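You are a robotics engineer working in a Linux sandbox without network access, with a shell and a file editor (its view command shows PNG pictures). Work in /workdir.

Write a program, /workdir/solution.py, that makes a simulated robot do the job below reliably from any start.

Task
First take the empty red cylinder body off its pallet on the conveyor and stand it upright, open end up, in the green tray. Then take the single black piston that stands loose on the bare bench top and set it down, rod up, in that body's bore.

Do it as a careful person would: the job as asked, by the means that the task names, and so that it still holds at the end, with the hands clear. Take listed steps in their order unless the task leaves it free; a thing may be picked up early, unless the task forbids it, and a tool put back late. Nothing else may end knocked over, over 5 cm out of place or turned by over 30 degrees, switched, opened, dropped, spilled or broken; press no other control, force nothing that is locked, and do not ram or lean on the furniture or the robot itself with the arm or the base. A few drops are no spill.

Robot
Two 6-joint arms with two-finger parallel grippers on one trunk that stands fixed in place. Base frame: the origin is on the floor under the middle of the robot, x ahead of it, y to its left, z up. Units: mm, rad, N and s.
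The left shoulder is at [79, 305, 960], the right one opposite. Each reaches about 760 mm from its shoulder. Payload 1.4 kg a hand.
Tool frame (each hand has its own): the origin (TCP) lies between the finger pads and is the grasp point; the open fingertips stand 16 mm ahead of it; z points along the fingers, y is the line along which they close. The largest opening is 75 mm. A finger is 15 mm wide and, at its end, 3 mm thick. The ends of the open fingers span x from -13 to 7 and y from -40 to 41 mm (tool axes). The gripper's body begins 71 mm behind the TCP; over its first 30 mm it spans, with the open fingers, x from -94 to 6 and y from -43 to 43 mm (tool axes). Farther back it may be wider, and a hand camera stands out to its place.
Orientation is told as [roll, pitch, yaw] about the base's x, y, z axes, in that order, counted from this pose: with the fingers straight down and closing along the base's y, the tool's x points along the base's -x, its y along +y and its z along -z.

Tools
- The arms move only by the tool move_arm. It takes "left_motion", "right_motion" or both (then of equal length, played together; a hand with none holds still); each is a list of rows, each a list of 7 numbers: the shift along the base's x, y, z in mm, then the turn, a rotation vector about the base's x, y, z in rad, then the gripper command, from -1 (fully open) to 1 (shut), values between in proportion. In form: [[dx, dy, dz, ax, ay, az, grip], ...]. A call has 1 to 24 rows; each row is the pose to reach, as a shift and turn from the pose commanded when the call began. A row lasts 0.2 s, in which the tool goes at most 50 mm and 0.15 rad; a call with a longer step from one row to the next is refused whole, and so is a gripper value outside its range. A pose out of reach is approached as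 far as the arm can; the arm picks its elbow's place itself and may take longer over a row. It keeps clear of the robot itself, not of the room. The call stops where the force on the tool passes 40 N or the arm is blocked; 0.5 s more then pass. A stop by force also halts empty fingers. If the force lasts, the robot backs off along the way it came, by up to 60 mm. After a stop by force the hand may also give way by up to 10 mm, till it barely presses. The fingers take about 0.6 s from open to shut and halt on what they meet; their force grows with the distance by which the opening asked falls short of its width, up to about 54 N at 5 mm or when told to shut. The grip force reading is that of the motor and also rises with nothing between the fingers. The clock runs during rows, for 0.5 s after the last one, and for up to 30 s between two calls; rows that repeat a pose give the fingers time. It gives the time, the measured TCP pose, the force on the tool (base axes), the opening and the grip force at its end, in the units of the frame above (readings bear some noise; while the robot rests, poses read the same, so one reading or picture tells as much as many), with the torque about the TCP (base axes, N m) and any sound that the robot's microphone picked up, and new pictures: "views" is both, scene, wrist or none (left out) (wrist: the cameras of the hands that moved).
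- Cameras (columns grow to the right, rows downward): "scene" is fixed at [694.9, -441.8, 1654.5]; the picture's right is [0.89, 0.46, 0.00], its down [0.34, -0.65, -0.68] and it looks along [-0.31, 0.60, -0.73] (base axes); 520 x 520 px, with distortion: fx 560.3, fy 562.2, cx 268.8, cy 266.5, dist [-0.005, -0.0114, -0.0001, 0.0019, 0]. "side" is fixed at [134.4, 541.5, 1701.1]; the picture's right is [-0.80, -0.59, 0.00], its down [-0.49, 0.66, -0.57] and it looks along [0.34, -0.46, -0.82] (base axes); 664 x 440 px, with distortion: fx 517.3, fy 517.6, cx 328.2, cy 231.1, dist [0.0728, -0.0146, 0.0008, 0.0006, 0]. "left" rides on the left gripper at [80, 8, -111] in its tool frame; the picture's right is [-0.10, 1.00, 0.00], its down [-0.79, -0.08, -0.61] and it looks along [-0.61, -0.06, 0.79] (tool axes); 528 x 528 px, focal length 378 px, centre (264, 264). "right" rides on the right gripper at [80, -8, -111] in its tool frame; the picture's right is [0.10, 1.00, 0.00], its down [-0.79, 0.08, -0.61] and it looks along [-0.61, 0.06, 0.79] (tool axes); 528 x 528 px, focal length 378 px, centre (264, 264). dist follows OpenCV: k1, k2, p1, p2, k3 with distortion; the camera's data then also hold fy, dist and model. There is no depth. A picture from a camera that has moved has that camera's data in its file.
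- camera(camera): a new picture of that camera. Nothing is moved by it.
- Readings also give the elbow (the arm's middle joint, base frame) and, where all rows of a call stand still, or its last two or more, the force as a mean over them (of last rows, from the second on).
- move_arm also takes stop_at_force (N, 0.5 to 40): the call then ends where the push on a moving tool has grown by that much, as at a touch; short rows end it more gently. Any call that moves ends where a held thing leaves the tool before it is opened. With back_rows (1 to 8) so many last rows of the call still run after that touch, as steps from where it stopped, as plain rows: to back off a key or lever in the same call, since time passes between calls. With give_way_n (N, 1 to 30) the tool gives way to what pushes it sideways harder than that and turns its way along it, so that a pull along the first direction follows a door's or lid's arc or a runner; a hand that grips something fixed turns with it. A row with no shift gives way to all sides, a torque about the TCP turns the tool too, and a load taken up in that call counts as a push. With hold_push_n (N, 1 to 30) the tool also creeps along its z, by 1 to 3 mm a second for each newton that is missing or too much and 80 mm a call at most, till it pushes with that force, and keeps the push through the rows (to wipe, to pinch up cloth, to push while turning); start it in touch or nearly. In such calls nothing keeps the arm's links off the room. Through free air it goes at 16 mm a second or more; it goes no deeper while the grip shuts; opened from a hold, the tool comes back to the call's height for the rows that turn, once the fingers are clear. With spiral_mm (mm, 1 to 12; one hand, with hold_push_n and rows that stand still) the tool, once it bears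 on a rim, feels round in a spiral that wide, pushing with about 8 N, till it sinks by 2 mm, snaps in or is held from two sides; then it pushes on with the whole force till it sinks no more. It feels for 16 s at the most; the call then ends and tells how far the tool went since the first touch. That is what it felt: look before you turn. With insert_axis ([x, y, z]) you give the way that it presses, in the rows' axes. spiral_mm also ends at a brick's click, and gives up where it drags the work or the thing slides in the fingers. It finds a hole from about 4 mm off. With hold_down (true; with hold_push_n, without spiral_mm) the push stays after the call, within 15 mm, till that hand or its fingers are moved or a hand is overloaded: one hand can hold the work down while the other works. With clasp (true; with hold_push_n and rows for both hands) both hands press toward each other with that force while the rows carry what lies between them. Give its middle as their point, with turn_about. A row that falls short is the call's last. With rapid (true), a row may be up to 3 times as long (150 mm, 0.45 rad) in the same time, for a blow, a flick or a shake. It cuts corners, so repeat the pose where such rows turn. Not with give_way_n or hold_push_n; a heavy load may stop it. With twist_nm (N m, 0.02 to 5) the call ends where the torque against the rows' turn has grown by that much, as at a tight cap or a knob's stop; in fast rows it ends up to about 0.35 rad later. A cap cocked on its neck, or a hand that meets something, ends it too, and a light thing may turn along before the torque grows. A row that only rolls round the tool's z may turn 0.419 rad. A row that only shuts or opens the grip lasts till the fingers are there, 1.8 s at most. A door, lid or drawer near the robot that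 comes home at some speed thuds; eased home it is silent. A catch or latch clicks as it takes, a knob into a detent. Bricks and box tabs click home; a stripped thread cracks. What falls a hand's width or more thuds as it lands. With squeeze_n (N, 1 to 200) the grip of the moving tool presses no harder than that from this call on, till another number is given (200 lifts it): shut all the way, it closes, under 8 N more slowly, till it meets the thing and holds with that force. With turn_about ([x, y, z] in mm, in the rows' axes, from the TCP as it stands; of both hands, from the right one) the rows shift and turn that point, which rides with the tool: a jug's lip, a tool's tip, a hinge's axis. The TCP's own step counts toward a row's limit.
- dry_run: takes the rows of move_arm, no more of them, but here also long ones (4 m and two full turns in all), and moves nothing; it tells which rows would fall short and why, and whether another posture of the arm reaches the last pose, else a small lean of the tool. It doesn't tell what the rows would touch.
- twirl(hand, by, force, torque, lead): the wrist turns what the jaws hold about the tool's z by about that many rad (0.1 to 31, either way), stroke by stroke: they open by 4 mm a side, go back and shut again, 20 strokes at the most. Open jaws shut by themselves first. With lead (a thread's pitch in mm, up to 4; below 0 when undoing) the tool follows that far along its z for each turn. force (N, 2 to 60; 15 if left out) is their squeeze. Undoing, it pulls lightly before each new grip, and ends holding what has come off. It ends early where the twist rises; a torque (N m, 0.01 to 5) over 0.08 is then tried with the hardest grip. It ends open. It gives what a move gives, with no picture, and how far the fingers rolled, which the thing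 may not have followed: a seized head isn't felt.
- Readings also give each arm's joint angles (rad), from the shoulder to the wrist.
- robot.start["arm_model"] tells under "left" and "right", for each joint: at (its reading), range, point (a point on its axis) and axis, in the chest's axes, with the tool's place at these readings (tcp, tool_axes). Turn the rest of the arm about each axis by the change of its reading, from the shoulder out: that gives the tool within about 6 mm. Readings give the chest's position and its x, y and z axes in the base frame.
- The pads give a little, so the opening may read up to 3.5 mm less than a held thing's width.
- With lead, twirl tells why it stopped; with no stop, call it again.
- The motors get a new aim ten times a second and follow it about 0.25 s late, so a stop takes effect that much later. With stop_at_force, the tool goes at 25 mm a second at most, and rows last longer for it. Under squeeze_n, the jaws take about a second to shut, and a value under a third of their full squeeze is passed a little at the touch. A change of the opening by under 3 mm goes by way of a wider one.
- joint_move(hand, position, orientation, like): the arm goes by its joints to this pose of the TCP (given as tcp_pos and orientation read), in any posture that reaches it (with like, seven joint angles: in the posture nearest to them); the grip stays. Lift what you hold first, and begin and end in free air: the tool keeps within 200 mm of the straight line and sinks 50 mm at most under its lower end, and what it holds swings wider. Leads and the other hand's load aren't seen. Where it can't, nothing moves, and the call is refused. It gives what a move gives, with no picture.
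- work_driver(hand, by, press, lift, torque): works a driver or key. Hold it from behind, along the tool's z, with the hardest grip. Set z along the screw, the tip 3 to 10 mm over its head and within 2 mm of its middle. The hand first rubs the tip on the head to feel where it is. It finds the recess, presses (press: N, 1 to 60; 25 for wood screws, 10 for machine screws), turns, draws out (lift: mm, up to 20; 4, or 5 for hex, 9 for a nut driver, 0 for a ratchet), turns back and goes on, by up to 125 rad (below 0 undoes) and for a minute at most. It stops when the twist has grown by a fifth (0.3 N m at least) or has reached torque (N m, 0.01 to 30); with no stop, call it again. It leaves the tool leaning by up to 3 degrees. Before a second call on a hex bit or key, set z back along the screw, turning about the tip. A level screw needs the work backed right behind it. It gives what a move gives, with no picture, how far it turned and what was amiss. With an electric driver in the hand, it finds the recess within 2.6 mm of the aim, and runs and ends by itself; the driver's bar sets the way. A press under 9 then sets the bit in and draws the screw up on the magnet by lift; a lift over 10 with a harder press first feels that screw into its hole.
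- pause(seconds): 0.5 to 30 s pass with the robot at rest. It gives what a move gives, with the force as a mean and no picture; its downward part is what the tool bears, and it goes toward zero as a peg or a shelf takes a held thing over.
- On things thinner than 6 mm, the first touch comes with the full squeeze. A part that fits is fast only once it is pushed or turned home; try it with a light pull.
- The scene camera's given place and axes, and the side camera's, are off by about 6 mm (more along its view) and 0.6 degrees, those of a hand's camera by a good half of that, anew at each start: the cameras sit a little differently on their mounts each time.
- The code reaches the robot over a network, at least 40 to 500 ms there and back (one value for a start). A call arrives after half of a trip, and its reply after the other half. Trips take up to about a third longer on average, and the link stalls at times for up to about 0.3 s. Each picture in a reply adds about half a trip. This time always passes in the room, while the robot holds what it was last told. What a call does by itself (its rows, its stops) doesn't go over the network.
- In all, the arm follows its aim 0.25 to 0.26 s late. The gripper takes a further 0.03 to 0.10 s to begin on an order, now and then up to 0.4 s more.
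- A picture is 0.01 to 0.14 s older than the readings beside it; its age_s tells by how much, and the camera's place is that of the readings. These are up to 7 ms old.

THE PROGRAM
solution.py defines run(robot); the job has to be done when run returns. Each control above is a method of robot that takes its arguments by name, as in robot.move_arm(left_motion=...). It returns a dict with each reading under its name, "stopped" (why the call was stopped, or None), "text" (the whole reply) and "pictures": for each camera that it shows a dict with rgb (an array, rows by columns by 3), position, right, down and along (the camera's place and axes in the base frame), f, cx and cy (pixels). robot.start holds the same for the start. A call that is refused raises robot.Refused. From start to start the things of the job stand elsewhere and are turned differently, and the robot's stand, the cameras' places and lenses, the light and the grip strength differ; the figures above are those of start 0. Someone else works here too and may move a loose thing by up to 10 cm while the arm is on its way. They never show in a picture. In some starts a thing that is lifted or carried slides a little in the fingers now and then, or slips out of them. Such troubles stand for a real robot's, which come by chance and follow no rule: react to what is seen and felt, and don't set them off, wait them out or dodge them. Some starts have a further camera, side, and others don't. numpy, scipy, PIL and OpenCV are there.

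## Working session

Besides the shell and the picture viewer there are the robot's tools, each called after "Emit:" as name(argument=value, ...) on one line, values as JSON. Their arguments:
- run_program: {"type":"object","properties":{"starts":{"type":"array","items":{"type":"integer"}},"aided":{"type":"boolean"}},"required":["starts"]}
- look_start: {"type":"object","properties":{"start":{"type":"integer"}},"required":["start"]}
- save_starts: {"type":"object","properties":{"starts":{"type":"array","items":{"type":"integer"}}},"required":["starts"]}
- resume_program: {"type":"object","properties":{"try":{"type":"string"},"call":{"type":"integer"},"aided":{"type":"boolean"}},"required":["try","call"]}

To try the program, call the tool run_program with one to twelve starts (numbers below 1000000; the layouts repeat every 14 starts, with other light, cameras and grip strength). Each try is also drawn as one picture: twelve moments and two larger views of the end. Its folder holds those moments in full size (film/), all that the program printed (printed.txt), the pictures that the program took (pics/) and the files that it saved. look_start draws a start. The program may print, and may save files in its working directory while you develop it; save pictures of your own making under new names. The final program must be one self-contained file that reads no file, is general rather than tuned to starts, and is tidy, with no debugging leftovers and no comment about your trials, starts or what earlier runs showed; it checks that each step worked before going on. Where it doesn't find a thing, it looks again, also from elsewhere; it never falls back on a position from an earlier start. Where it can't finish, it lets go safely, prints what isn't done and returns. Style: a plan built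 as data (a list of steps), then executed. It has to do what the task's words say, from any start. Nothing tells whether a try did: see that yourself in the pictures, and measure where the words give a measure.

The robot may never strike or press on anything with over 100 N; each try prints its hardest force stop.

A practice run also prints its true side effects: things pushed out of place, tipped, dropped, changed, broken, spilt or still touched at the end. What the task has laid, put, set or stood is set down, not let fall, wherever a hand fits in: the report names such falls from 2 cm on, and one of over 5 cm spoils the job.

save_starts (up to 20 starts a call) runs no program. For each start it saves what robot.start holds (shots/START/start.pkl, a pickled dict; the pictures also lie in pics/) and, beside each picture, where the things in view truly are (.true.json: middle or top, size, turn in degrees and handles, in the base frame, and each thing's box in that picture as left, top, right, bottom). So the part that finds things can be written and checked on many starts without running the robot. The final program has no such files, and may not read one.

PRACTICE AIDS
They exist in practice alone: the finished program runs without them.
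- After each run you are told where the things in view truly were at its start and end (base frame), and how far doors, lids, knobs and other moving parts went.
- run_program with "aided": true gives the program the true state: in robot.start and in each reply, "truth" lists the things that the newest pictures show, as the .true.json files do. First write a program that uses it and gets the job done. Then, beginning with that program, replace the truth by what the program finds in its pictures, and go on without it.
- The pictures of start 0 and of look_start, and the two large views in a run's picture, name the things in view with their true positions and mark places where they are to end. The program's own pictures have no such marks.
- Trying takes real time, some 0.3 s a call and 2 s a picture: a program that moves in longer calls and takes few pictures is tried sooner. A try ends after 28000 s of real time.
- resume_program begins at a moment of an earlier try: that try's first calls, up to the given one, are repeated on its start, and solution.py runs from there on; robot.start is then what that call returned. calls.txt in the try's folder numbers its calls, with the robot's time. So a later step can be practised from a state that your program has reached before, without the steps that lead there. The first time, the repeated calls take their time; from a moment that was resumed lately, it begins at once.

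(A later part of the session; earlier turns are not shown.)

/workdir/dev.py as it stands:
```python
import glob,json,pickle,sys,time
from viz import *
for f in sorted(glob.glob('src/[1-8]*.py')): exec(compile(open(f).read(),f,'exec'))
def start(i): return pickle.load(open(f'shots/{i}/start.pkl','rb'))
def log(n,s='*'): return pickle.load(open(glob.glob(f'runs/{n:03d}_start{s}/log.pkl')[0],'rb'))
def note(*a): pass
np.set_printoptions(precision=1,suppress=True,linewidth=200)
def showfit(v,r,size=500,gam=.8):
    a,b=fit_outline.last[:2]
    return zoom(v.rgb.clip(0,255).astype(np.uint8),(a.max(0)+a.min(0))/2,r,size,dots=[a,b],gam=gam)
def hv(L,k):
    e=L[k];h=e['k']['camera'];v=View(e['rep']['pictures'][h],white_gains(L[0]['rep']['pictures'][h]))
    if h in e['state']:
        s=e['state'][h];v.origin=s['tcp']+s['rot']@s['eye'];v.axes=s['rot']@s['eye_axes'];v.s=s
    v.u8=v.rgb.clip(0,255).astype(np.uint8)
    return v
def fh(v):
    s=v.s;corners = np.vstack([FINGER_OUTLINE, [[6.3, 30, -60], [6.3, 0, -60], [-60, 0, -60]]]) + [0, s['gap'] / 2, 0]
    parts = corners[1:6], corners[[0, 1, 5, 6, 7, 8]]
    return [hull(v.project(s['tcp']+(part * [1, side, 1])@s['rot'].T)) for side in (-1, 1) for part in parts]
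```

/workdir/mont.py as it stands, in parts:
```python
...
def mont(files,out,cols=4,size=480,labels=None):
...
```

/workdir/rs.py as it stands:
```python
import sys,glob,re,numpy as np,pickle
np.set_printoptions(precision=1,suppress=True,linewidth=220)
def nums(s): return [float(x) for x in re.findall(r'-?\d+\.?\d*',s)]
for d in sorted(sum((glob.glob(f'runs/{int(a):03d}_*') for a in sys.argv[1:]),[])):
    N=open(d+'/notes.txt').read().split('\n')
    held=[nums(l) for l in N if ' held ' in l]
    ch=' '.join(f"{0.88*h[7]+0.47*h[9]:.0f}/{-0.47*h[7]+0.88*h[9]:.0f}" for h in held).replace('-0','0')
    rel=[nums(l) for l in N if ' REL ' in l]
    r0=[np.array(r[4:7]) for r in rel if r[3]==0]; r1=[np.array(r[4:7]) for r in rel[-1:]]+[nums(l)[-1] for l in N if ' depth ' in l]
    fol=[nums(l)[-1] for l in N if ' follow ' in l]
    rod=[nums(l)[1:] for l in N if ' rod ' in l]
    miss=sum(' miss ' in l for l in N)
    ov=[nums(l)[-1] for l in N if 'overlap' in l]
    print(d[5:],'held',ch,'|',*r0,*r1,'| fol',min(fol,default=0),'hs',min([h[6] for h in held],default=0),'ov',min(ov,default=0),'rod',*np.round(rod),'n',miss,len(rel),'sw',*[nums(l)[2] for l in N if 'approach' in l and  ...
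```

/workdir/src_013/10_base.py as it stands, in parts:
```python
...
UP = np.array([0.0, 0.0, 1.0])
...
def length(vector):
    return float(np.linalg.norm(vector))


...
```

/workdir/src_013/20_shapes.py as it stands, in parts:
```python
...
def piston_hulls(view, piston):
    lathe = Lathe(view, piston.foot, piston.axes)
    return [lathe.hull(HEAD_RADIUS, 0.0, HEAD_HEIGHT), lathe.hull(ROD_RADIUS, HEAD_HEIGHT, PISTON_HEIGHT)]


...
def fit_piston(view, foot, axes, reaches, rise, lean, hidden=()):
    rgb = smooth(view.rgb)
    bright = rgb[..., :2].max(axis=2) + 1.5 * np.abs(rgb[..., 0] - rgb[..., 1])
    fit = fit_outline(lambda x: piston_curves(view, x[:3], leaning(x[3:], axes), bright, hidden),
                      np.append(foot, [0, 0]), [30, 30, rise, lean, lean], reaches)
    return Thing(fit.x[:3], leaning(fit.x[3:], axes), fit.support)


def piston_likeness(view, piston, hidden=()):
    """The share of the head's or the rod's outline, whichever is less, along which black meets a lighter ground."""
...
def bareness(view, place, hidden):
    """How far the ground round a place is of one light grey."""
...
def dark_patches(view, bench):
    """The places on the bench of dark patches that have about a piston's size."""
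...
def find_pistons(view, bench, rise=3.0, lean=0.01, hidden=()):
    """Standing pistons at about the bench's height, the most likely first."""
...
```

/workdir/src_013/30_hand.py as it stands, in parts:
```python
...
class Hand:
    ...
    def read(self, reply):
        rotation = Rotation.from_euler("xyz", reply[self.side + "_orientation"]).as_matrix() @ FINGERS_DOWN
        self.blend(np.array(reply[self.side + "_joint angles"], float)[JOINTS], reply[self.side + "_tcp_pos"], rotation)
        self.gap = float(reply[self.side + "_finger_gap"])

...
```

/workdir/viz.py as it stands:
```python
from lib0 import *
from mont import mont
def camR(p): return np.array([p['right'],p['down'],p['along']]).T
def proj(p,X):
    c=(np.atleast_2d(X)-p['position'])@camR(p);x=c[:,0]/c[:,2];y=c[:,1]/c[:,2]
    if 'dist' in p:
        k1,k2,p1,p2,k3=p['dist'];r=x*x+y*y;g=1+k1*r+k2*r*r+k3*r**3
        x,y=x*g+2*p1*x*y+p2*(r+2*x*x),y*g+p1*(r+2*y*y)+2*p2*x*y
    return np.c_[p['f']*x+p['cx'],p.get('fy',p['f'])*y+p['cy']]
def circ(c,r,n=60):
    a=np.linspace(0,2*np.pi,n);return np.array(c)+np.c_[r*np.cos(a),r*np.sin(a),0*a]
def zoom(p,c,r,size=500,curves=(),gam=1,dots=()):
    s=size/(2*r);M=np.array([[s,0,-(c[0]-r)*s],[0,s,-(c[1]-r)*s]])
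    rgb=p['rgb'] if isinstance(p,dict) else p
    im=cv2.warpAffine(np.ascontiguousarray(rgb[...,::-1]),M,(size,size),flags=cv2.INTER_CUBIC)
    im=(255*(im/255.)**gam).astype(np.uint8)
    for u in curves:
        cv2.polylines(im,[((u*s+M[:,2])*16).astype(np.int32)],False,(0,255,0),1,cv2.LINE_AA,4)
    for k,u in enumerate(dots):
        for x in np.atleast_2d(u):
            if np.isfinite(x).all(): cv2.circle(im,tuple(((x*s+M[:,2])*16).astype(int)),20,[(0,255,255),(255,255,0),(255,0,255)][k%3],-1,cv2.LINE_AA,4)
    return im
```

Emit:
run_program(starts=[300,301,302,303,304,305,306,307,308,309,310,311])

```text
start 300: the program ran to its end; ended at 104 s after 74 calls; force stops 0; side effects: none; picture: runs/014_start300/film.png
truly, at the start (base frame, mm): wide-bore cylinder body middle [681.0, 218.0, 972.0], turned 10.0 degrees; good tray top [442.0, -86.0, 793.0], turned 13.0 degrees; wide piston middle [405.0, -185.0, 801.0], turned 47.0 degrees; pallet body bore top [681.0, 218.0, 962.0], turned -90.0 degrees; parts tray middle [442.0, -86.0, 802.0], turned 13.0 degrees; fallen cylinder cap middle [716.0, -212.0, 795.0], turned -70.0 degrees; workpiece pallet middle [734.0, 250.0, 947.0], turned -90.0 degrees; cap feed button middle [590.0, -645.0, 840.0], slid to -0.0 (shut 0.0, open 4.0); belt switch middle [653.0, -645.0, 849.0], turned to 0.0 degrees (shut -50.0, open 50.0); spring feed button middle [590.0, -697.0, 840.0], slid to -0.0 (shut 0.0, open 4.0)
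truly, at the end (base frame, mm): wide-bore cylinder body middle [456.0, -83.0, 806.0], turned -29.0 degrees; good tray top [443.0, -87.0, 793.0], turned 13.0 degrees; wide piston middle [456.0, -83.0, 808.0], turned 58.0 degrees; pallet body bore top [456.0, -83.0, 797.0], turned -129.0 degrees; parts tray middle [443.0, -87.0, 802.0], turned 13.0 degrees; cap feed button middle [590.0, -645.0, 840.0], slid to -0.0 (shut 0.0, open 4.0); workpiece pallet middle [734.0, 250.0, 947.0], turned -90.0 degrees
truly, parts that move: cap feed button slides from 0 (shut) to 4 (open) mm: -0 at the start, -0 to -0 on the way, -0 at the end; belt switch turns from -50 (shut) to 50 (open) degrees: 0 at the start, 0 to 0 on the way, 0 at the end; spring feed button slides from 0 (shut) to 4 (open) mm: -0 at the start, -0 to -0 on the way, -0 at the end; right clamp knob turns from 0 (shut) to 90 (open) degrees: 0 at the start, 0 to 0 on the way, 0 at the end
Could not take the piston: the piston is no longer where it was.
Could not take the piston: the piston is no longer where it was.
Done.

start 301: the program ran to its end; ended at 186 s after 105 calls; force stops 0; side effects: none; picture: runs/014_start301/film.png
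truly, at the start (base frame, mm): wide-bore cylinder body middle [539.0, 282.0, 972.0], turned 55.0 degrees; good tray top [503.0, -105.0, 793.0], turned -65.0 degrees; wide piston middle [674.0, -202.0, 801.0], turned 103.0 degrees; pallet body bore top [539.0, 282.0, 962.0], turned -45.0 degrees; parts tray middle [503.0, -105.0, 802.0], turned -65.0 degrees; workpiece pallet middle [555.0, 343.0, 947.0], turned -45.0 degrees; workpiece pallet middle [677.0, 465.0, 947.0], turned -45.0 degrees
truly, at the end (base frame, mm): wide-bore cylinder body middle [500.0, -102.0, 806.0], turned 26.0 degrees; good tray top [503.0, -105.0, 793.0], turned -65.0 degrees; wide piston middle [501.0, -102.0, 808.0], turned 122.0 degrees; pallet body bore top [500.0, -102.0, 797.0], turned -74.0 degrees; workpiece pallet middle [555.0, 343.0, 947.0], turned -45.0 degrees; workpiece pallet middle [677.0, 465.0, 947.0], turned -45.0 degrees; parts tray middle [503.0, -105.0, 802.0], turned -65.0 degrees
truly, parts that move: spring shuttle slides from 0 (shut) to 69 (open) mm: 0 at the start, 0 to 0 on the way, 0 at the end; cap feed button slides from 0 (shut) to 4 (open) mm: -0 at the start, -0 to -0 on the way, -0 at the end; belt switch turns from -50 (shut) to 50 (open) degrees: 0 at the start, 0 to 0 on the way, 0 at the end
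Could not take the piston: the piston is no longer where it was.
Could not take the piston: the fingers did not settle round the piston.
Done.

start 302: the program ran to its end; ended at 98 s after 68 calls; force stops 0; side effects: none; picture: runs/014_start302/film.png
truly, at the start (base frame, mm): wide-bore cylinder body middle [731.0, 68.0, 972.0], turned 10.0 degrees; good tray top [394.0, -185.0, 793.0], turned 37.0 degrees; wide piston middle [540.0, -216.0, 801.0], turned -49.0 degrees; pallet body bore top [731.0, 68.0, 962.0], turned -90.0 degrees; parts tray middle [394.0, -185.0, 802.0], turned 37.0 degrees; fallen cylinder cap middle [766.0, -362.0, 795.0], turned -70.0 degrees; workpiece pallet middle [784.0, 100.0, 947.0], turned -90.0 degrees
truly, at the end (base frame, mm): wide-bore cylinder body middle [396.0, -193.0, 806.0], turned -24.0 degrees; good tray top [394.0, -185.0, 793.0], turned 37.0 degrees; wide piston middle [397.0, -193.0, 808.0], turned -26.0 degrees; pallet body bore top [396.0, -193.0, 797.0], turned -124.0 degrees; parts tray middle [394.0, -185.0, 802.0], turned 37.0 degrees
truly, parts that move: left clamp knob turns from 0 (shut) to 90 (open) degrees: 0 at the start, 0 to 0 on the way, 0 at the end
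Done.

start 303: the program ran to its end; ended at 93 s after 71 calls; force stops 0; side effects: none; picture: runs/014_start303/film.png
truly, at the start (base frame, mm): wide-bore cylinder body middle [539.0, 282.0, 972.0], turned 55.0 degrees; good tray top [493.0, -111.0, 793.0], turned 152.0 degrees; wide piston middle [634.0, -57.0, 801.0], turned -18.0 degrees; pallet body bore top [539.0, 282.0, 962.0], turned -45.0 degrees; parts tray middle [493.0, -111.0, 802.0], turned 152.0 degrees; workpiece pallet middle [555.0, 343.0, 947.0], turned -45.0 degrees; workpiece pallet middle [677.0, 465.0, 947.0], turned -45.0 degrees
truly, at the end (base frame, mm): wide-bore cylinder body middle [496.0, -107.0, 806.0], turned 11.0 degrees; good tray top [493.0, -111.0, 793.0], turned 152.0 degrees; wide piston middle [496.0, -107.0, 808.0], turned -21.0 degrees; pallet body bore top [496.0, -107.0, 797.0], turned -89.0 degrees; workpiece pallet middle [555.0, 343.0, 947.0], turned -45.0 degrees; workpiece pallet middle [677.0, 465.0, 947.0], turned -45.0 degrees; parts tray middle [493.0, -111.0, 802.0], turned 152.0 degrees
truly, parts that move: left clamp knob turns from 0 (shut) to 90 (open) degrees: 0 at the start, 0 to 0 on the way, 0 at the end
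Could not take the piston: the piston is no longer where it was.
Done.

start 304: the program ran to its end; ended at 130 s after 78 calls; force stops 0; side effects: none; picture: runs/014_start304/film.png
truly, at the start (base frame, mm): wide-bore cylinder body middle [681.0, 168.0, 972.0], turned 10.0 degrees; good tray top [444.0, -69.0, 793.0], turned 96.0 degrees; wide piston middle [479.0, -162.0, 801.0], turned 99.0 degrees; pallet body bore top [681.0, 168.0, 962.0], turned -90.0 degrees; parts tray middle [444.0, -69.0, 802.0], turned 96.0 degrees; fallen cylinder cap middle [716.0, -262.0, 795.0], turned -70.0 degrees; workpiece pallet middle [734.0, 200.0, 947.0], turned -90.0 degrees; cap feed button middle [590.0, -695.0, 840.0], slid to -0.0 (shut 0.0, open 4.0)
truly, at the end (base frame, mm): wide-bore cylinder body middle [446.0, -72.0, 806.0], turned -22.0 degrees; good tray top [446.0, -71.0, 793.0], turned 96.0 degrees; wide piston middle [447.0, -71.0, 808.0], turned 109.0 degrees; pallet body bore top [446.0, -72.0, 797.0], turned -122.0 degrees; parts tray middle [446.0, -71.0, 802.0], turned 96.0 degrees; workpiece pallet middle [734.0, 200.0, 947.0], turned -90.0 degrees
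truly, parts that move: cap feed button slides from 0 (shut) to 4 (open) mm: -0 at the start, -0 to -0 on the way, -0 at the end; right clamp knob turns from 0 (shut) to 90 (open) degrees: 0 at the start, 0 to 0 on the way, 0 at the end
Done.

start 305: the program ran to its end; ended at 92 s after 62 calls; force stops 0; side effects: none; picture: runs/014_start305/film.png
truly, at the start (base frame, mm): wide-bore cylinder body middle [681.0, 168.0, 972.0], turned 10.0 degrees; good tray top [359.0, -8.0, 793.0], turned -60.0 degrees; wide piston middle [468.0, -294.0, 801.0], turned 169.0 degrees; pallet body bore top [681.0, 168.0, 962.0], turned -90.0 degrees; parts tray middle [359.0, -8.0, 802.0], turned -60.0 degrees; fallen cylinder cap middle [716.0, -262.0, 795.0], turned -70.0 degrees; workpiece pallet middle [734.0, 200.0, 947.0], turned -90.0 degrees
truly, at the end (base frame, mm): wide-bore cylinder body middle [360.0, -4.0, 806.0], turned -24.0 degrees; good tray top [361.0, -10.0, 793.0], turned -61.0 degrees; wide piston middle [359.0, -4.0, 808.0], turned -148.0 degrees; pallet body bore top [360.0, -4.0, 797.0], turned -124.0 degrees; parts tray middle [361.0, -10.0, 802.0], turned -61.0 degrees
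truly, parts that move: right clamp knob turns from 0 (shut) to 90 (open) degrees: 0 at the start, 0 to 0 on the way, 0 at the end; spring shuttle slides from 0 (shut) to 69 (open) mm: 0 at the start, 0 to 0 on the way, 0 at the end
Done.

start 306: the program ran to its end; ended at 119 s after 85 calls; force stops 0; side effects: none; picture: runs/014_start306/film.png
truly, at the start (base frame, mm): wide-bore cylinder body middle [681.0, 68.0, 972.0], turned 10.0 degrees; good tray top [456.0, -101.0, 793.0], turned 129.0 degrees; wide piston middle [380.0, -215.0, 801.0], turned -168.0 degrees; pallet body bore top [681.0, 68.0, 962.0], turned -90.0 degrees; parts tray middle [456.0, -101.0, 802.0], turned 129.0 degrees; fallen cylinder cap middle [716.0, -362.0, 795.0], turned -70.0 degrees; workpiece pallet middle [734.0, 100.0, 947.0], turned -90.0 degrees
truly, at the end (base frame, mm): wide-bore cylinder body middle [458.0, -102.0, 806.0], turned -16.0 degrees; good tray top [457.0, -102.0, 793.0], turned 129.0 degrees; wide piston middle [458.0, -103.0, 808.0], turned -157.0 degrees; pallet body bore top [458.0, -102.0, 797.0], turned -116.0 degrees; parts tray middle [457.0, -102.0, 802.0], turned 129.0 degrees
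truly, parts that move: left clamp knob turns from 0 (shut) to 90 (open) degrees: 0 at the start, 0 to 0 on the way, 0 at the end; right clamp knob turns from 0 (shut) to 90 (open) degrees: 0 at the start, 0 to 0 on the way, 0 at the end
Could not take the body: the fingers did not settle round the body.
Done.

start 307: the program ran to its end; ended at 86 s after 62 calls; force stops 0; side effects: none; picture: runs/014_start307/film.png
truly, at the start (base frame, mm): wide-bore cylinder body middle [681.0, 118.0, 972.0], turned 10.0 degrees; good tray top [358.0, -130.0, 793.0], turned 57.0 degrees; wide piston middle [382.0, -238.0, 801.0], turned -6.0 degrees; pallet body bore top [681.0, 118.0, 962.0], turned -90.0 degrees; parts tray middle [358.0, -130.0, 802.0], turned 57.0 degrees; fallen cylinder cap middle [716.0, -312.0, 795.0], turned -70.0 degrees
truly, at the end (base frame, mm): wide-bore cylinder body middle [363.0, -138.0, 806.0], turned -22.0 degrees; good tray top [359.0, -132.0, 793.0], turned 57.0 degrees; wide piston middle [363.0, -137.0, 808.0], turned 14.0 degrees; pallet body bore top [363.0, -138.0, 797.0], turned -122.0 degrees; parts tray middle [359.0, -132.0, 802.0], turned 57.0 degrees
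truly, parts that move: left clamp knob turns from 0 (shut) to 90 (open) degrees: 0 at the start, 0 to 0 on the way, 0 at the end; right clamp knob turns from 0 (shut) to 90 (open) degrees: 0 at the start, 0 to 0 on the way, 0 at the end
Done.

start 308: the program ran to its end; ended at 113 s after 77 calls; force stops 0; side effects: none; picture: runs/014_start308/film.png
truly, at the start (base frame, mm): wide-bore cylinder body middle [539.0, 282.0, 972.0], turned 55.0 degrees; good tray top [521.0, -29.0, 793.0], turned -17.0 degrees; wide piston middle [668.0, -56.0, 801.0], turned -121.0 degrees; pallet body bore top [539.0, 282.0, 962.0], turned -45.0 degrees; workpiece pallet middle [555.0, 343.0, 947.0], turned -45.0 degrees; parts tray middle [521.0, -29.0, 802.0], turned -17.0 degrees; workpiece pallet middle [677.0, 465.0, 947.0], turned -45.0 degrees
truly, at the end (base frame, mm): wide-bore cylinder body middle [515.0, -27.0, 806.0], turned 22.0 degrees; good tray top [521.0, -29.0, 793.0], turned -17.0 degrees; wide piston middle [516.0, -27.0, 808.0], turned -110.0 degrees; pallet body bore top [515.0, -27.0, 797.0], turned -78.0 degrees; workpiece pallet middle [555.0, 343.0, 947.0], turned -45.0 degrees; workpiece pallet middle [677.0, 465.0, 947.0], turned -45.0 degrees
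truly, parts that move: left clamp knob turns from 0 (shut) to 90 (open) degrees: 0 at the start, 0 to 0 on the way, 0 at the end; right clamp knob turns from 0 (shut) to 90 (open) degrees: 0 at the start, 0 to 0 on the way, 0 at the end; spring shuttle slides from 0 (shut) to 69 (open) mm: 0 at the start, 0 to 0 on the way, 0 at the end; station cabinet left door turns from 0 (shut) to 88 (open) degrees: 0 at the start, 0 to 0 on the way, 0 at the end
Could not take the piston: the piston is no longer where it was.
Done.

start 309: the program ran to its end; ended at 92 s after 61 calls; force stops 0; side effects: none; picture: runs/014_start309/film.png
truly, at the start (base frame, mm): wide-bore cylinder body middle [681.0, 68.0, 972.0], turned 10.0 degrees; good tray top [362.0, -166.0, 793.0], turned -106.0 degrees; wide piston middle [440.0, -295.0, 801.0], turned 5.0 degrees; pallet body bore top [681.0, 68.0, 962.0], turned -90.0 degrees; parts tray middle [362.0, -166.0, 802.0], turned -106.0 degrees; fallen cylinder cap middle [716.0, -362.0, 795.0], turned -70.0 degrees; workpiece pallet middle [734.0, 100.0, 947.0], turned -90.0 degrees
truly, at the end (base frame, mm): wide-bore cylinder body middle [369.0, -168.0, 806.0], turned -23.0 degrees; good tray top [362.0, -166.0, 793.0], turned -106.0 degrees; wide piston middle [368.0, -168.0, 808.0], turned 29.0 degrees; pallet body bore top [369.0, -168.0, 797.0], turned -123.0 degrees; parts tray middle [362.0, -166.0, 802.0], turned -106.0 degrees
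Done.

start 310: the program ran to its end; ended at 100 s after 63 calls; force stops 0; side effects: none; picture: runs/014_start310/film.png
truly, at the start (base frame, mm): wide-bore cylinder body middle [681.0, 118.0, 972.0], turned 10.0 degrees; good tray top [417.0, -106.0, 793.0], turned 19.0 degrees; wide piston middle [469.0, -215.0, 801.0], turned 33.0 degrees; pallet body bore top [681.0, 118.0, 962.0], turned -90.0 degrees; parts tray middle [417.0, -106.0, 802.0], turned 19.0 degrees; fallen cylinder cap middle [716.0, -312.0, 795.0], turned -70.0 degrees
truly, at the end (base frame, mm): wide-bore cylinder body middle [422.0, -110.0, 806.0], turned -25.0 degrees; good tray top [417.0, -107.0, 793.0], turned 19.0 degrees; wide piston middle [422.0, -109.0, 808.0], turned 49.0 degrees; pallet body bore top [422.0, -110.0, 797.0], turned -125.0 degrees; parts tray middle [417.0, -107.0, 802.0], turned 19.0 degrees
truly, parts that move: right clamp knob turns from 0 (shut) to 90 (open) degrees: 0 at the start, 0 to 0 on the way, 0 at the end
Done.

start 311: the program ran to its end; ended at 98 s after 67 calls; force stops 0; side effects: none; picture: runs/014_start311/film.png
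truly, at the start (base frame, mm): wide-bore cylinder body middle [681.0, 118.0, 972.0], turned 10.0 degrees; good tray top [388.0, -154.0, 793.0], turned 78.0 degrees; wide piston middle [530.0, -181.0, 801.0], turned 95.0 degrees; pallet body bore top [681.0, 118.0, 962.0], turned -90.0 degrees; parts tray middle [388.0, -154.0, 802.0], turned 78.0 degrees; fallen cylinder cap middle [716.0, -312.0, 795.0], turned -70.0 degrees
truly, at the end (base frame, mm): wide-bore cylinder body middle [396.0, -154.0, 806.0], turned -28.0 degrees; good tray top [389.0, -155.0, 793.0], turned 78.0 degrees; wide piston middle [396.0, -154.0, 808.0], turned 99.0 degrees; pallet body bore top [396.0, -154.0, 797.0], turned -128.0 degrees; parts tray middle [389.0, -155.0, 802.0], turned 78.0 degrees
truly, parts that move: left clamp knob turns from 0 (shut) to 90 (open) degrees: 0 at the start, 0 to 0 on the way, 0 at the end; spring shuttle slides from 0 (shut) to 69 (open) mm: 0 at the start, 0 to 0 on the way, 0 at the end; right clamp knob turns from 0 (shut) to 90 (open) degrees: 0 at the start, 0 to 0 on the way, 0 at the end; station cabinet left door turns from 0 (shut) to 88 (open) degrees: 0 at the start, 0 to 0 on the way, 0 at the end
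Done.
```

```bash
cd /workdir && python3 rs.py 14; echo; awk '/STEP take the piston/{f=1} /STEP set the piston/{f=0} f' runs/014_start300/notes.txt | grep -vE "level|mount" | cut -c1-150
```

```text
014_start300 held 0/0 0/-2 0/1 0/-1 0/-1 0/0 | [1.1 0.1 0.3] [  0.    0.3 -10. ] 5.84 | fol 0.11 hs 0.79 ov 0.88 rod [ 1. 45. 91.] n 6 7 sw 0.3 0.3
014_start301 held -1/-1 0/-1 0/0 0/0 2/2 0/-4 | [ 2.  -0.1 -0.8] [  0.3   0.3 -11.9] 10.58 | fol 0.0 hs 0.76 ov 0.91 rod [  6.  58. 104.] n 16 6 sw
014_start302 held 1/0 1/-3 0/0 0/1 0/-2 0/1 | [1.6 0.2 0.5] [ 0.6  0.2 -5.2] 5.52 | fol 0.81 hs 0.82 ov 0.91 rod [ 3. 34. 67.] n 9 6 sw
014_start303 held 0/-1 0/0 0/1 0/-1 0/0 0/0 | [ 1.6 -0.2  1.6] [ 0.5  0.2 -5.9] 7.1 | fol 0.01 hs 0.75 ov 0.91 rod [ 3. 44. 98.] n 6 7 sw -0.3
014_start304 held -1/1 0/-4 0/0 0/2 0/-1 0/0 | [ 0.5 -0.2 -0.3] [ 0.4  0.3 -5.5] 6.0 | fol 0.77 hs 0.79 ov 0.85 rod [ 3. 36. 77.] n 8 12 sw
014_start305 held 0/1 -1/-3 0/2 0/-1 0/-1 0/0 | [0.9 0.6 0.6] [-0.2 -0.2 -7.4] 6.44 | fol 0.86 hs 0.82 ov 0.87 rod [ 4. 45. 90.] n 6 6 sw
014_start306 held 0/0 0/-3 0/1 0/0 -1/0 0/0 | [-1.1 -0.2 -1.8] [ 0.8 -0.4 -4.1] 6.15 | fol 0.78 hs 0.84 ov 0.85 rod [ 3. 52. 99.] n 14 8 sw
014_start307 held -1/0 1/0 0/0 0/-1 0/-1 0/0 | [ 0.5 -0.7  0. ] [ 0.7  0.1 -8.2] 6.47 | fol 0.81 hs 0.89 ov 0.87 rod [ 4. 45. 92.] n 6 6 sw
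014_start308 held 0/0 0/0 0/1 0/-1 1/-1 1/3 -2/3 | [1.7 0.3 0.1] [ 4.2  0.1 -7.4] 9.07 | fol 0.19 hs 0.37 ov 0.84 rod [ 5. 51. 96.] n 6 11 sw
014_start309 held 0/3 0/-3 0/0 0/0 -1/-1 0/-1 | [ 0.4  0.  -0.1] [-0.3 -0.  -8.8] 6.65 | fol 0.83 hs 0.84 ov 0.83 rod [ 1. 37. 87.] n 6 6 sw
014_start310 held -1/3 0/-3 0/1 0/-1 0/0 0/-1 | [1.6 0.6 0.2] [ 0.2  0.  -6.4] 6.27 | fol 0.77 hs 0.78 ov 0.88 rod [ 2. 31. 71.] n 6 7 sw
014_start311 held 0/-2 0/0 0/0 0/0 0/-1 0/9 0/-2 | [ 1.  -0.2 -1.1] [ 0.9  0.  -4.5] 5.49 | fol 0.81 hs 0.63 ov 0.85 rod [ 3. 44. 88.] n 6 6 sw

29 STEP take the piston
30 left move [ 329.3  382.1 1039.8] tilt 20 err [-3.2 -1.4 -3. ] [ -5.  17. -22.   9.  -4.  -7.] [-1.  1. -1.  1. -1. -1.] gap 56.4
31 right move [ 355.5 -194.   913.2] tilt 11 err [-1.2  2.3 -0.5] [-3.  9.  8. -8. -3. -7.] [ 1.  1.  1. -1. -1. -1.] gap 30.6
32 find piston [(array([ 418.5, -165.7,  794.3]), 1.0), (array([734. , -35.9, 786.7]), 0.5), (array([536.6, -70.1, 794.3]), 0.44)]
32 approach [0.3, 0.3, 0.53]
33 right move [ 389.8 -184.   841.2] tilt 30 err [-2.  -1.9 -2.9] [-2.  7.  0. -4. -5. -2.] [-1.  1.  1. -1. -1. -1.] gap 30.6
34 follow piston [-13.2 -11.6  15.8] 0.15
34 SETBACK the piston is no longer where it was
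34 STEP back off
35 right move [ 388.2 -185.7  883.5] tilt 30 err [ 1.  -0.1 -0. ] [  3. -10.  -8.   9.   8.  10.] [ 1. -1. -1.  1.  1.  1.] gap 30.6
35 STEP take the piston
36 right move [ 371.  -183.9  907.9] tilt 12 err [-0.2  0.1 -0.1] [  1.  10. -10.   9.   2.   2.] [ 1.  1. -1.  1.  1.  1.] gap 30.6
37 find piston [(array([ 408.3, -172.5,  791.1]), 1.0), (array([671.1, -69. , 785.2]), 0.59), (array([531.9, 107.9, 799.5]), 0.43)]
37 approach [0.3, 0.3, 0.53]
38 right move [ 387.8 -186.5  843.2] tilt 30 err [-0.2  0.3  0. ] [-6. 10.  4. -5. -7. -3.] [-1.  1.  1. -1. -1. -1.] gap 30.6
39 follow piston [-3.8 -0.5  5.1] 0.11
39 SETBACK the piston is no longer where it was
39 STEP back off
40 right move [ 387.7 -185.9  888.2] tilt 31 err [ 0.7 -0.2  0.8] [-2. -7. -9.  9. -5.  5.] [-1. -1. -1.  1.  0.  1.] gap 30.6
40 STEP take the piston
41 right move [ 368.9 -186.3  909.9] tilt 11 err [-0.6 -0.9  1.1] [ 7. 10. -4. -1.  1.  5.] [ 1.  1. -1.  1. -1.  1.] gap 30.6
42 find piston [(array([ 405.6, -172.4,  790.2]), 1.0), (array([ 634.4, -243.9,  802.2]), 0.5), (array([ 725.3, -253.4,  796.5]), 0.5)]
42 approach [0.0, 0.0, 0.53]
43 right move [ 383.2 -180.5  842.8] tilt 30 err [ 1.2 -0.1  1.4] [  3.   8.  15. -16.  -2.  -1.] [ 1.  1.  1. -1.  1.  0.] gap 30.6
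44 follow piston [ 5.4 -1.7  0.8] 1.0
44 miss [-20.   -4.8  28.5]
45 right move [ 397.6 -178.1  827.7] tilt 31 err [ 1.  -0.9  2. ] [  7.  15.  -6. -13.   3.  -1.] [ 1.  1. -1. -1.  1. -1.] gap 30.6
46 follow piston [ 0.3 -1.9  1.2] 1.0
46 miss [-5.8 -1.3 13. ]
47 right move [ 404.7 -177.4  816.9] tilt 31 err [-0.1  1.5 -0.7] [ 4. 10. -9. -4.  6. -4.] [ 0.  1. -1. -1.  1. -1.] gap 30.6
48 follow piston [-0.3  0.8  0.3] 1.0
48 miss [ 0.3  0.8 -0.9]
50 right move [ 404.8 -176.9  831.3] tilt 31 err [ 0.1  0.  -2. ] [  5. -15. -10.  12.   5.   1.] [ 1. -1. -1.  1.  1. -1.] gap 6.4
51 held [ 7.3  0.1 23. ] [-30.8   0.1] 1.0 change [ 0.2  0.1 -0.5]
```

```bash
cd /workdir && awk '/STEP take the piston/{f=1} /STEP set the piston/{f=0} f' runs/014_start301/notes.txt | grep -E "miss|SETB|approach|find" | cut -c1-130; echo; awk '/STEP take the body/{f=1} /STEP stand/{f=0} f' runs/014_start306/notes.txt | grep -E "miss|SETB|approach|move" | cut -c1-150
```

```text
31 find piston [(array([ 684.8, -194.2,  794.6]), 1.0), (array([ 684.8, -194.2,  794.7]), 1.0), (array([ 576.3, -112.9,  790.6]), 
31 approach [0.0, 0.0, 0.61]
33 SETBACK the piston is no longer where it was
36 find piston [(array([ 731.5, -166.1,  794.1]), 0.66), (array([833.9, 101.3, 795.1]), 0.54), (array([ 570.9, -107.3,  783.1]), 0
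38 find piston [(array([ 744. , -161. ,  786.2]), 1.0), (array([ 716.1, -168.7,  807.8]), 0.72), (array([752. , 143. , 788.2]), 0.
40 find piston [(array([ 732.9, -167.8,  797.5]), 0.77)]
42 find piston [(array([ 735.5, -157.6,  793. ]), 1.0), (array([676.8, 232.5, 793.4]), 0.75), (array([676.8, 232.5, 793.4]), 0.75)
44 find piston [(array([ 733.6, -166.5,  796.8]), 0.77)]
46 find piston [(array([ 740. , -162.3,  786. ]), 1.0), (array([826.9,  98.5, 796.9]), 0.5), (array([ 575.6, -108. ,  781.9]), 0.3
48 find piston [(array([ 732.7, -167.1,  796.9]), 0.77), (array([771.8,  52.8, 798.7]), 0.5), (array([877.1,  68.6, 791.8]), 0.43)
50 find piston [(array([ 742.8, -160.8,  787.6]), 1.0), (array([ 742.6, -160.8,  787.8]), 1.0), (array([698.6, 188.8, 789.6]), 0.5
52 find piston [(array([ 742.3, -167.8,  792.8]), 1.0), (array([938.6, -95. , 792.1]), 0.54), (array([822.8, -18.7, 797.7]), 0.37)
52 approach [0.9, 0.0, 0.81]
54 miss [-13.9  -1.7  26.5]
56 miss [-9.5 -1.6 14.5]
58 miss [-2.7 -1.2 -6.7]
60 miss [ 0.4 -1.4 -6.9]
62 miss [-2.2 -1.   6.8]
64 miss [ 1.5  0.7 -6.8]
66 miss [-0.2  1.5 -7. ]
68 miss [0.5 0.8 5. ]
68 SETBACK the fingers did not settle round the piston
71 find piston [(array([ 733.5, -169.9,  795.1]), 0.8), (array([858.6, 166.4, 785.7]), 0.28)]
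71 approach [0.0, 0.0, 0.77]
73 miss [-28.8  -5.   27.1]
75 miss [-10.   -3.6  15.6]
77 miss [ 1.  -2.1  6.3]
79 miss [ 0.5 -1.6 -6.4]
81 miss [-0.4 -0.4  2. ]

1 right move [ 330.  -375.1 1040. ] tilt 20 err [-1.5 -0.1 -0.7] [-1. -5.  0. -3. -3. -5.] [-1. -1.  1. -1. -1. -1.] gap 75.0
2 left move [ 582.6  106.9 1026.4] tilt 42 err [ 1.5 -4.9 -0.7] [ -3.   1.   3.  -2.  -5. -10.] [ 1.  1. -1. -1. -1. -1.] gap 75.0
3 approach [0.0, 0.0, 1.0]
4 left move [ 663.6   72.6 1005.2] tilt 58 err [ 1.1 -1.7  3.2] [ 0. 11. -3. -1. -0. -3.] [ 1.  1. -1. -1.  1. -1.] gap 75.0
5 miss [-13.6   1.8  28.6]
6 left move [671.7  72.6 991.6] tilt 58 err [ 0.5 -0.6  3.6] [-5. 13. -3. -3. -6.  6.] [-1.  1. -1. -1. -1.  1.] gap 75.0
7 miss [-7.6  0.5 15.5]
8 left move [679.9  71.9 979.8] tilt 57 err [-1.6 -0.1 -1.7] [ -6.  21. -28.   9.  -7.  -5.] [-1.  1. -1. -1. -1. -1.] gap 75.0
9 miss [-4.8  2.2 -2.5]
10 left move [683.1  70.3 980.6] tilt 58 err [1.1 0.1 0.1] [ -3.  14. -12.  10.  -2.  -6.] [ 0.  1. -1.  1. -1. -1.] gap 75.0
11 miss [ 3.  -0.2  0.2]
12 left move [681.2  71.  980.3] tilt 57 err [-0.1 -1.4 -1.6] [  1. -16.  13.   5.   4.  -6.] [ 1. -1.  1.  1.  1. -1.] gap 75.0
13 miss [ 0.3  1.3 -2.9]
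14 left move [681.1  68.8 981.4] tilt 57 err [ 0.1 -0.5 -3.2] [  1.  16. -26.  18.   0.  -6.] [ 1.  1. -1.  1.  1. -1.] gap 75.0
15 miss [-0.2  1.2 -2.9]
16 left move [681.4  67.6 981. ] tilt 57 err [ 0.5 -0.2 -2.1] [  3.  11. -14.   9.  -4.  -5.] [ 1.  1. -1.  1. -1.  0.] gap 75.0
17 miss [ 0.   0.1 -2.3]
18 left move [682.   67.6 981.2] tilt 57 err [ 0.  -0.4 -2.6] [  2.  10. -20.  12.   1.   8.] [ 0.  0. -1.  1.  1.  1.] gap 75.0
19 miss [-0.1  0.1 -2.4]
19 SETBACK the fingers did not settle round the body
20 left move [ 682.1   67.6 1023.8] tilt 59 err [ 0.3 -1.9 -3.8] [  2.  10. -17.  12.   1.   4.] [ 0.  1. -1.  1. -1.  1.] gap 75.0
21 left move [ 595.4  100.  1037.2] tilt 44 err [ 1.9  1.5 -8.1] [ -1. -28.  13.   3.   2.   5.] [-1. -1.  1.  1.  1.  1.] gap 75.0
22 approach [0.0, 0.0, 1.0]
23 left move [ 664.9   76.1 1006.1] tilt 56 err [ -3.9   0.1 -10.4] [ -2.  10.  -1. -15.  -1.  -1.] [ 0.  1.  1. -1. -1. -1.] gap 75.0
24 miss [-19.    6.3  16. ]
25 left move [673.1  72.9 991.6] tilt 57 err [ 1.2 -1.4  1. ] [ -3.   1.  13. -20.   1.   4.] [ 0.  1. -1. -1.  1.  1.] gap 75.0
26 miss [-6.4  1.8 12.7]
27 left move [680.8  69.8 979.9] tilt 57 err [2.3 0.6 2.4] [ -3.   1.  17. -21.  -5.  -7.] [-1.  1. -1. -1. -1. -1.] gap 75.0
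28 miss [-0.   0.3  1.9]
30 left move [683.9  70.6 998.9] tilt 58 err [-0.2 -2.1 -0.4] [ -1.  12. -14.   9.   2.  -4.] [ 1.  1. -1.  1.  1. -1.] gap 38.8
```

```bash
cd /workdir && cat pv.py; python3 pv.py 14:300:32 14:300:34 14:300:39 14:301:36 14:301:40 14:301:52 14:301:58 14:301:71
```

```text
# pv.py run:start:call[:zoomradius] ...
from dev import *
ims=[];lab=[];C={}
for a in sys.argv[1:]:
    n,s,k,*r=a.split(':');L=C.get((n,s)) or C.setdefault((n,s),log(int(n),s))
    v=hv(L,int(k))
    if r: ims.append(zoom(v.u8,v.project(v.s['tcp']+v.s['rot']@np.array([5,0,22.])) if len(r)==1 else np.array(r[1:],float),int(r[0]),500,gam=0.7))
    else: ims.append(v.u8[...,::-1].copy())
    lab.append(a)
mont(ims,'v/pv.png',min(3,len(ims)) if len(ims)!=4 else 2,400,lab)
```

View /workdir/v/pv.png

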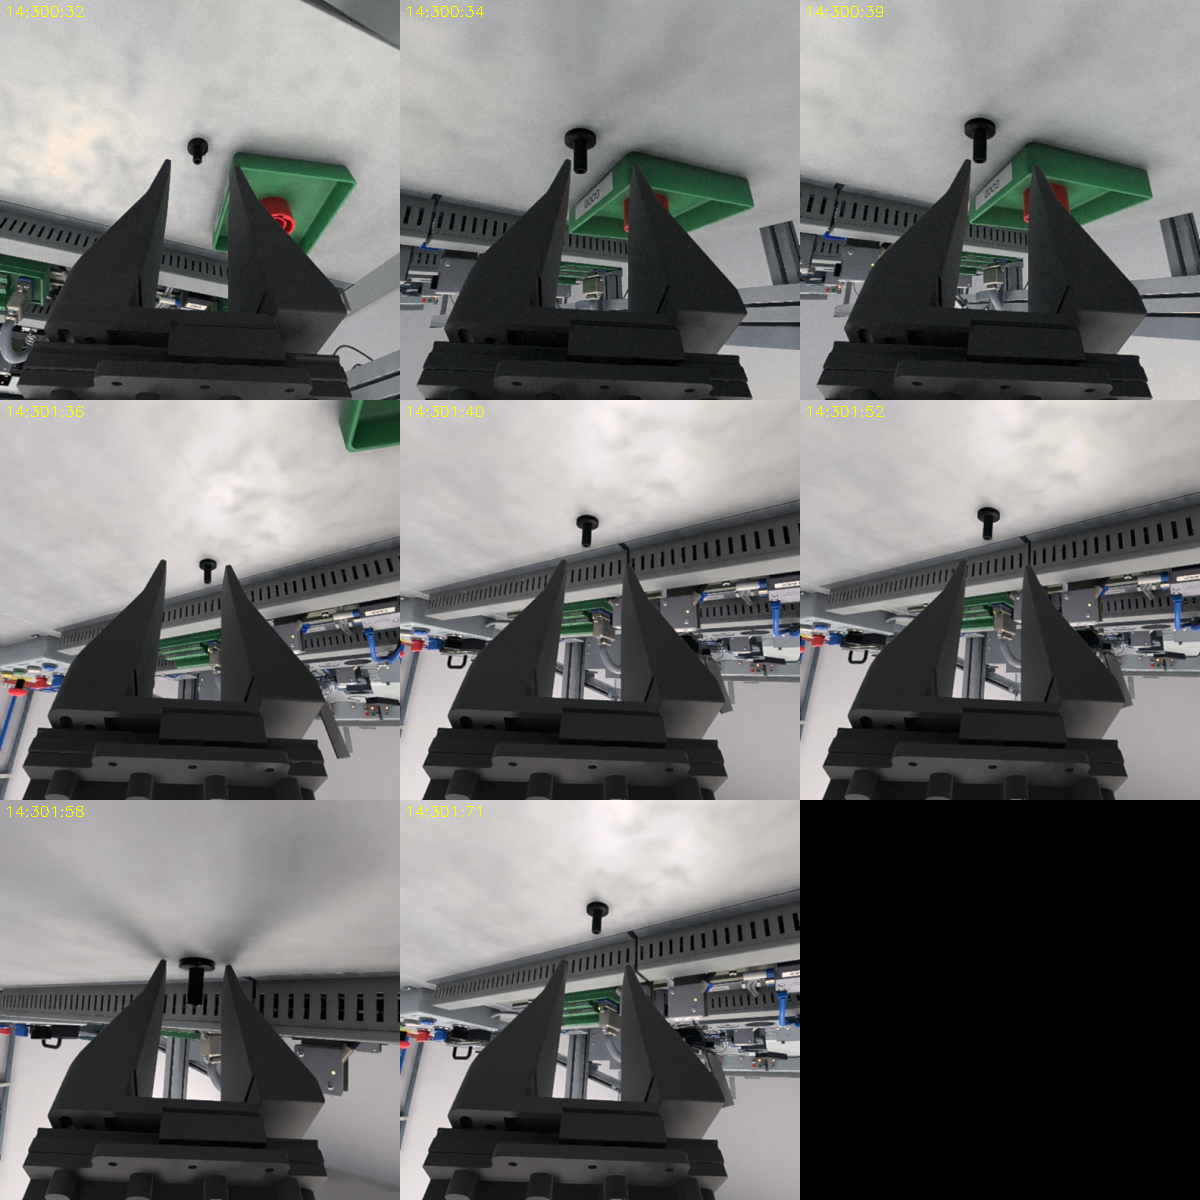

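```bash
cd /workdir && cat > a10.py <<'E'
from dev import *
from multiprocessing import Pool
import re
def job(d):
    L=pickle.load(open(d+'/log.pkl','rb'));out=[]
    N=open(d+'/notes.txt').read().split('\n')
    ks=sorted({int(l.split()[0]) for l in N if ' find piston' in l})
    for k in ks:
        if L[k].get('name')!='camera' or L[k]['k']['camera'] not in('left','right'): continue
        if any(l.startswith(f'{k} find body') for l in N): continue
        v=hv(L,k);H=fh(v)
        for p in find_pistons(v,794,10,0.05,H):
            size=max(1.4*v.focal[0]/length(p.foot-v.origin),1.0)
            b=bareness(v,p.foot,[*H,*piston_hulls(v,p)]);li=piston_likeness(v,p,H)
            out.append((d[5:],k,p.foot,3*p.support-b-li,li,b))
    return out
if __name__=='__main__':
    R=sum(Pool(2).map(job,sorted(glob.glob('runs/01[0-9]_*'))),[])
    pickle.dump(R,open('v/handc.pkl','wb'))
    print(len(R),sum(r[3]+r[4]+r[5]>2.85 for r in R))
    for r in R:
        if (r[3]+r[4]>1.25 or r[3]+r[4]+r[5]>2.1) and r[3]+r[4]+r[5]<=2.85: print(r[0],r[1],r[2],np.round(np.array(r[3:])*100))
E
time python3 a10.py
```

```text
1290 83
010_start0 33 [674.1 -50.3 785.6] [100.  85.  80.]
010_start1 35 [ 933.9 -635.2  799.2] [71. 58.  0.]
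010_start1 37 [ 960.6 -544.2  797. ] [68. 62. 40.]
010_start1 37 [ 967.6 -546.9  794.9] [71. 58. 40.]
010_start1 42 [ 957.3 -553.1  798.3] [69. 63. 73.]
010_start1 44 [1038.5 -507.6  797.6] [71. 60. 34.]
010_start1 44 [1031.8 -505.5  799.5] [67. 61. 34.]
010_start1 44 [1034.5 -506.4  798.7] [67. 61. 34.]
010_start4 35 [1082.6 -341.8  801.5] [72. 79.  0.]
010_start4 35 [1090.1 -342.7  799.5] [68. 79.  0.]
010_start4 40 [1069.3 -311.4  797.3] [66. 74.  0.]
010_start4 40 [1064.1 -311.   798.7] [64. 74.  0.]
010_start4 42 [1076.2  -79.4  797.4] [74. 75. 53.]
010_start5 34 [1116.9 -338.6  793.8] [61. 76.  0.]
010_start5 34 [1114.6 -339.1  794.7] [49. 77.  0.]
011_start10 35 [1084.1 -231.7  793.8] [75. 91. 67.]
011_start10 35 [1079.  -231.7  795.3] [72. 88. 67.]
011_start10 35 [997.9 -47.  800.9] [58. 97.  0.]
011_start11 33 [1722.1  765.3  793.6] [89. 41.  0.]
011_start12 37 [ 957.  -346.1  802.4] [59. 70. 19.]
011_start3 34 [ 528.1 -184.2  780.6] [100.  96.  87.]
011_start3 34 [1116.6 -266.3  790.7] [71. 88. 34.]
011_start3 34 [1057.6 -263.2  810.6] [76. 60. 33.]
011_start8 34 [1142.9 -352.9  807.8] [64. 64. 35.]
011_start8 39 [1108.9 -368.   801.8] [69. 61. 35.]
011_start8 39 [1104.7 -367.4  803. ] [67. 62. 35.]
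011_start8 41 [1071.  -311.8  773.7] [ 59.  63. 100.]
011_start9 44 [618.  -70.1 792.6] [ 68.  63. 100.]
012_start101 32 [ 528.7 -184.5  780.5] [98. 98. 85.]
012_start101 32 [1127.4 -248.6  792.8] [66. 84. 39.]
012_start102 35 [1069.  -271.4  786.4] [60. 80. 33.]
012_start103 34 [1136.  -307.2  795.2] [65. 80.  0.]
012_start103 34 [1132.7 -306.8  796.1] [65. 79.  0.]
012_start104 37 [ 986.3 -249.7  793.7] [68. 61.  0.]
012_start105 43 [ 749.5 -230.8  797.4] [ 69.  67. 100.]
012_start105 45 [1508.5 -540.7  799. ] [ 71.  47. 100.]
012_start105 47 [ 749.5 -232.3  800. ] [ 69.  66. 100.]
012_start107 33 [610.1 -71.7 798.2] [ 60.  57. 100.]
012_start108 35 [1014.  -343.6  793.9] [99. 68. 58.]
012_start109 36 [ 982.1 -594.1  804.9] [67. 63. 32.]
012_start109 36 [ 995.6 -472.   790.7] [60. 78.  0.]
012_start13 38 [1000.8 -370.   798. ] [66. 73. 34.]
012_start13 38 [ 995.9 -369.4  799.2] [64. 72. 34.]
012_start13 43 [1070.1 -464.7  806.2] [66. 76.  0.]
012_start13 43 [1615.3 -669.9  792.1] [77. 50. 13.]
013_start105 38 [1235.4  189.   789.1] [64. 62. 81.]
013_start200 32 [ 649.7 -106.4  792.4] [58. 68. 31.]
013_start200 32 [ 998.3 -283.5  787. ] [63. 82.  0.]
013_start201 34 [1149.2 -291.   795.2] [77. 88.  0.]
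013_start204 32 [1146.9 -300.6  788.4] [68. 77.  0.]
013_start206 32 [1097.7 -203.3  802.6] [72. 71.  0.]
013_start208 33 [ 955.7 -293.6  789.9] [65. 80.  0.]
013_start208 38 [ 964.  -292.   790.8] [74. 82.  0.]
013_start208 40 [ 913.4 -169.1  793.2] [74. 92.  0.]
013_start210 32 [674.4 -49.2 785.2] [96. 79. 78.]
013_start210 32 [1682.8 -287.8  797.4] [68. 78. 94.]
014_start300 32 [1001.4 -216.   809.7] [62. 71.  0.]
014_start300 32 [1022.4 -216.9  804.9] [56. 69.  0.]
014_start300 37 [1028.3 -207.7  805.7] [67. 63.  0.]
014_start300 42 [1091.6 -339.   791.5] [ 87.  35. 100.]
014_start300 42 [1028.2 -209.7  802.2] [72. 78.  0.]
014_start300 42 [1031.3 -209.7  801.5] [72. 77.  0.]
014_start300 42 [ 724.1 -253.2  796.8] [71. 78.  0.]
014_start301 36 [ 713.4 -171.1  806.9] [ 68.  43. 100.]
014_start301 38 [1464.9 -522.3  792.1] [ 71.  83. 100.]
014_start301 38 [ 711.7 -169.7  812.5] [ 68.  51. 100.]
014_start301 40 [ 732.8 -167.8  797.2] [ 65.  65. 100.]
014_start301 44 [ 733.7 -166.7  796.5] [ 66.  65. 100.]
014_start301 46 [1451.9 -243.1  796.2] [71. 60.  0.]
014_start301 48 [ 732.2 -167.4  796.7] [ 71.  66. 100.]
014_start301 71 [ 736.1 -169.6  797.8] [ 69.  71. 100.]
014_start304 36 [1041.3 -168.4  791.8] [63. 67.  0.]
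014_start306 51 [ 953.3 -292.4  797.7] [66. 69.  0.]
014_start306 51 [ 956.8 -292.6  796.7] [66. 69.  0.]
014_start307 32 [ 932.6 -334.4  780.8] [72. 78.  0.]
014_start308 32 [673.9 -49.8 785.4] [96. 81. 85.]
014_start308 37 [672.7 -54.6 785.3] [97. 81. 80.]
014_start308 37 [1623.3 -282.3  795.3] [ 57.  53. 100.]
014_start310 31 [1280.3  606.   789.4] [63. 65.  0.]
014_start310 31 [ 729.7 -387.3  795.8] [69. 56.  0.]
014_start311 34 [850.7  18.5 789.4] [55. 86. 93.]
014_start311 34 [  684.2 -1092.7   787.8] [64. 75. 61.]
014_start311 37 [ 529.  -183.2  779. ] [100.  91.  85.]
014_start311 37 [1164.2 -274.   797.6] [60. 77.  0.]
014_start311 37 [1167.3 -274.2  796.8] [60. 77.  0.]
real	0m31.169s
user	1m0.570s
sys	0m0.676s
```

```bash
cd /workdir && cat > a11.py <<'E'
from dev import *
ims=[];lab=[]
for n,s,k,near in ((14,301,40,(733,-167)),(12,105,43,(749,-231)),(12,107,33,(610,-71))):
    L=log(n,s);v=hv(L,k);H=fh(v)
    for pl in dark_patches(v,794):
        if length(pl[:2]-near)<30:
            size=max(1.4*v.focal[0]/length(pl-v.origin),1.0)
            p=fit_piston(v,pl-8*UP,np.eye(3),[3*size],10,.05,H);ims.append(showfit(v,40));lab.append('first')
            p=fit_piston(v,pl-8*UP,np.eye(3),[3*size,2*size,1+size,2,2],10,.05,H);ims.append(showfit(v,40));lab.append(str(s))
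            print(s,pl,size,p.foot,np.degrees(p.axes[:2,2]),p.support);break
mont(ims,'v/pv.png',3,350,lab)
E
python3 a11.py
```

```text
301 [ 731.8 -167.9  802. ] 2.234162764500641 [ 732.8 -167.8  797.2] [-10.7  -1.5] 0.6470588235294118
105 [ 748.7 -230.9  802. ] 2.1963873389353483 [ 749.5 -230.8  797.4] [-11.6  -2.1] 0.6911764705882353
107 [615.9 -68.2 802. ] 2.1473490373343886 [630.7 -60.7 776.8] [ 2.3 -1. ] 1.0
```

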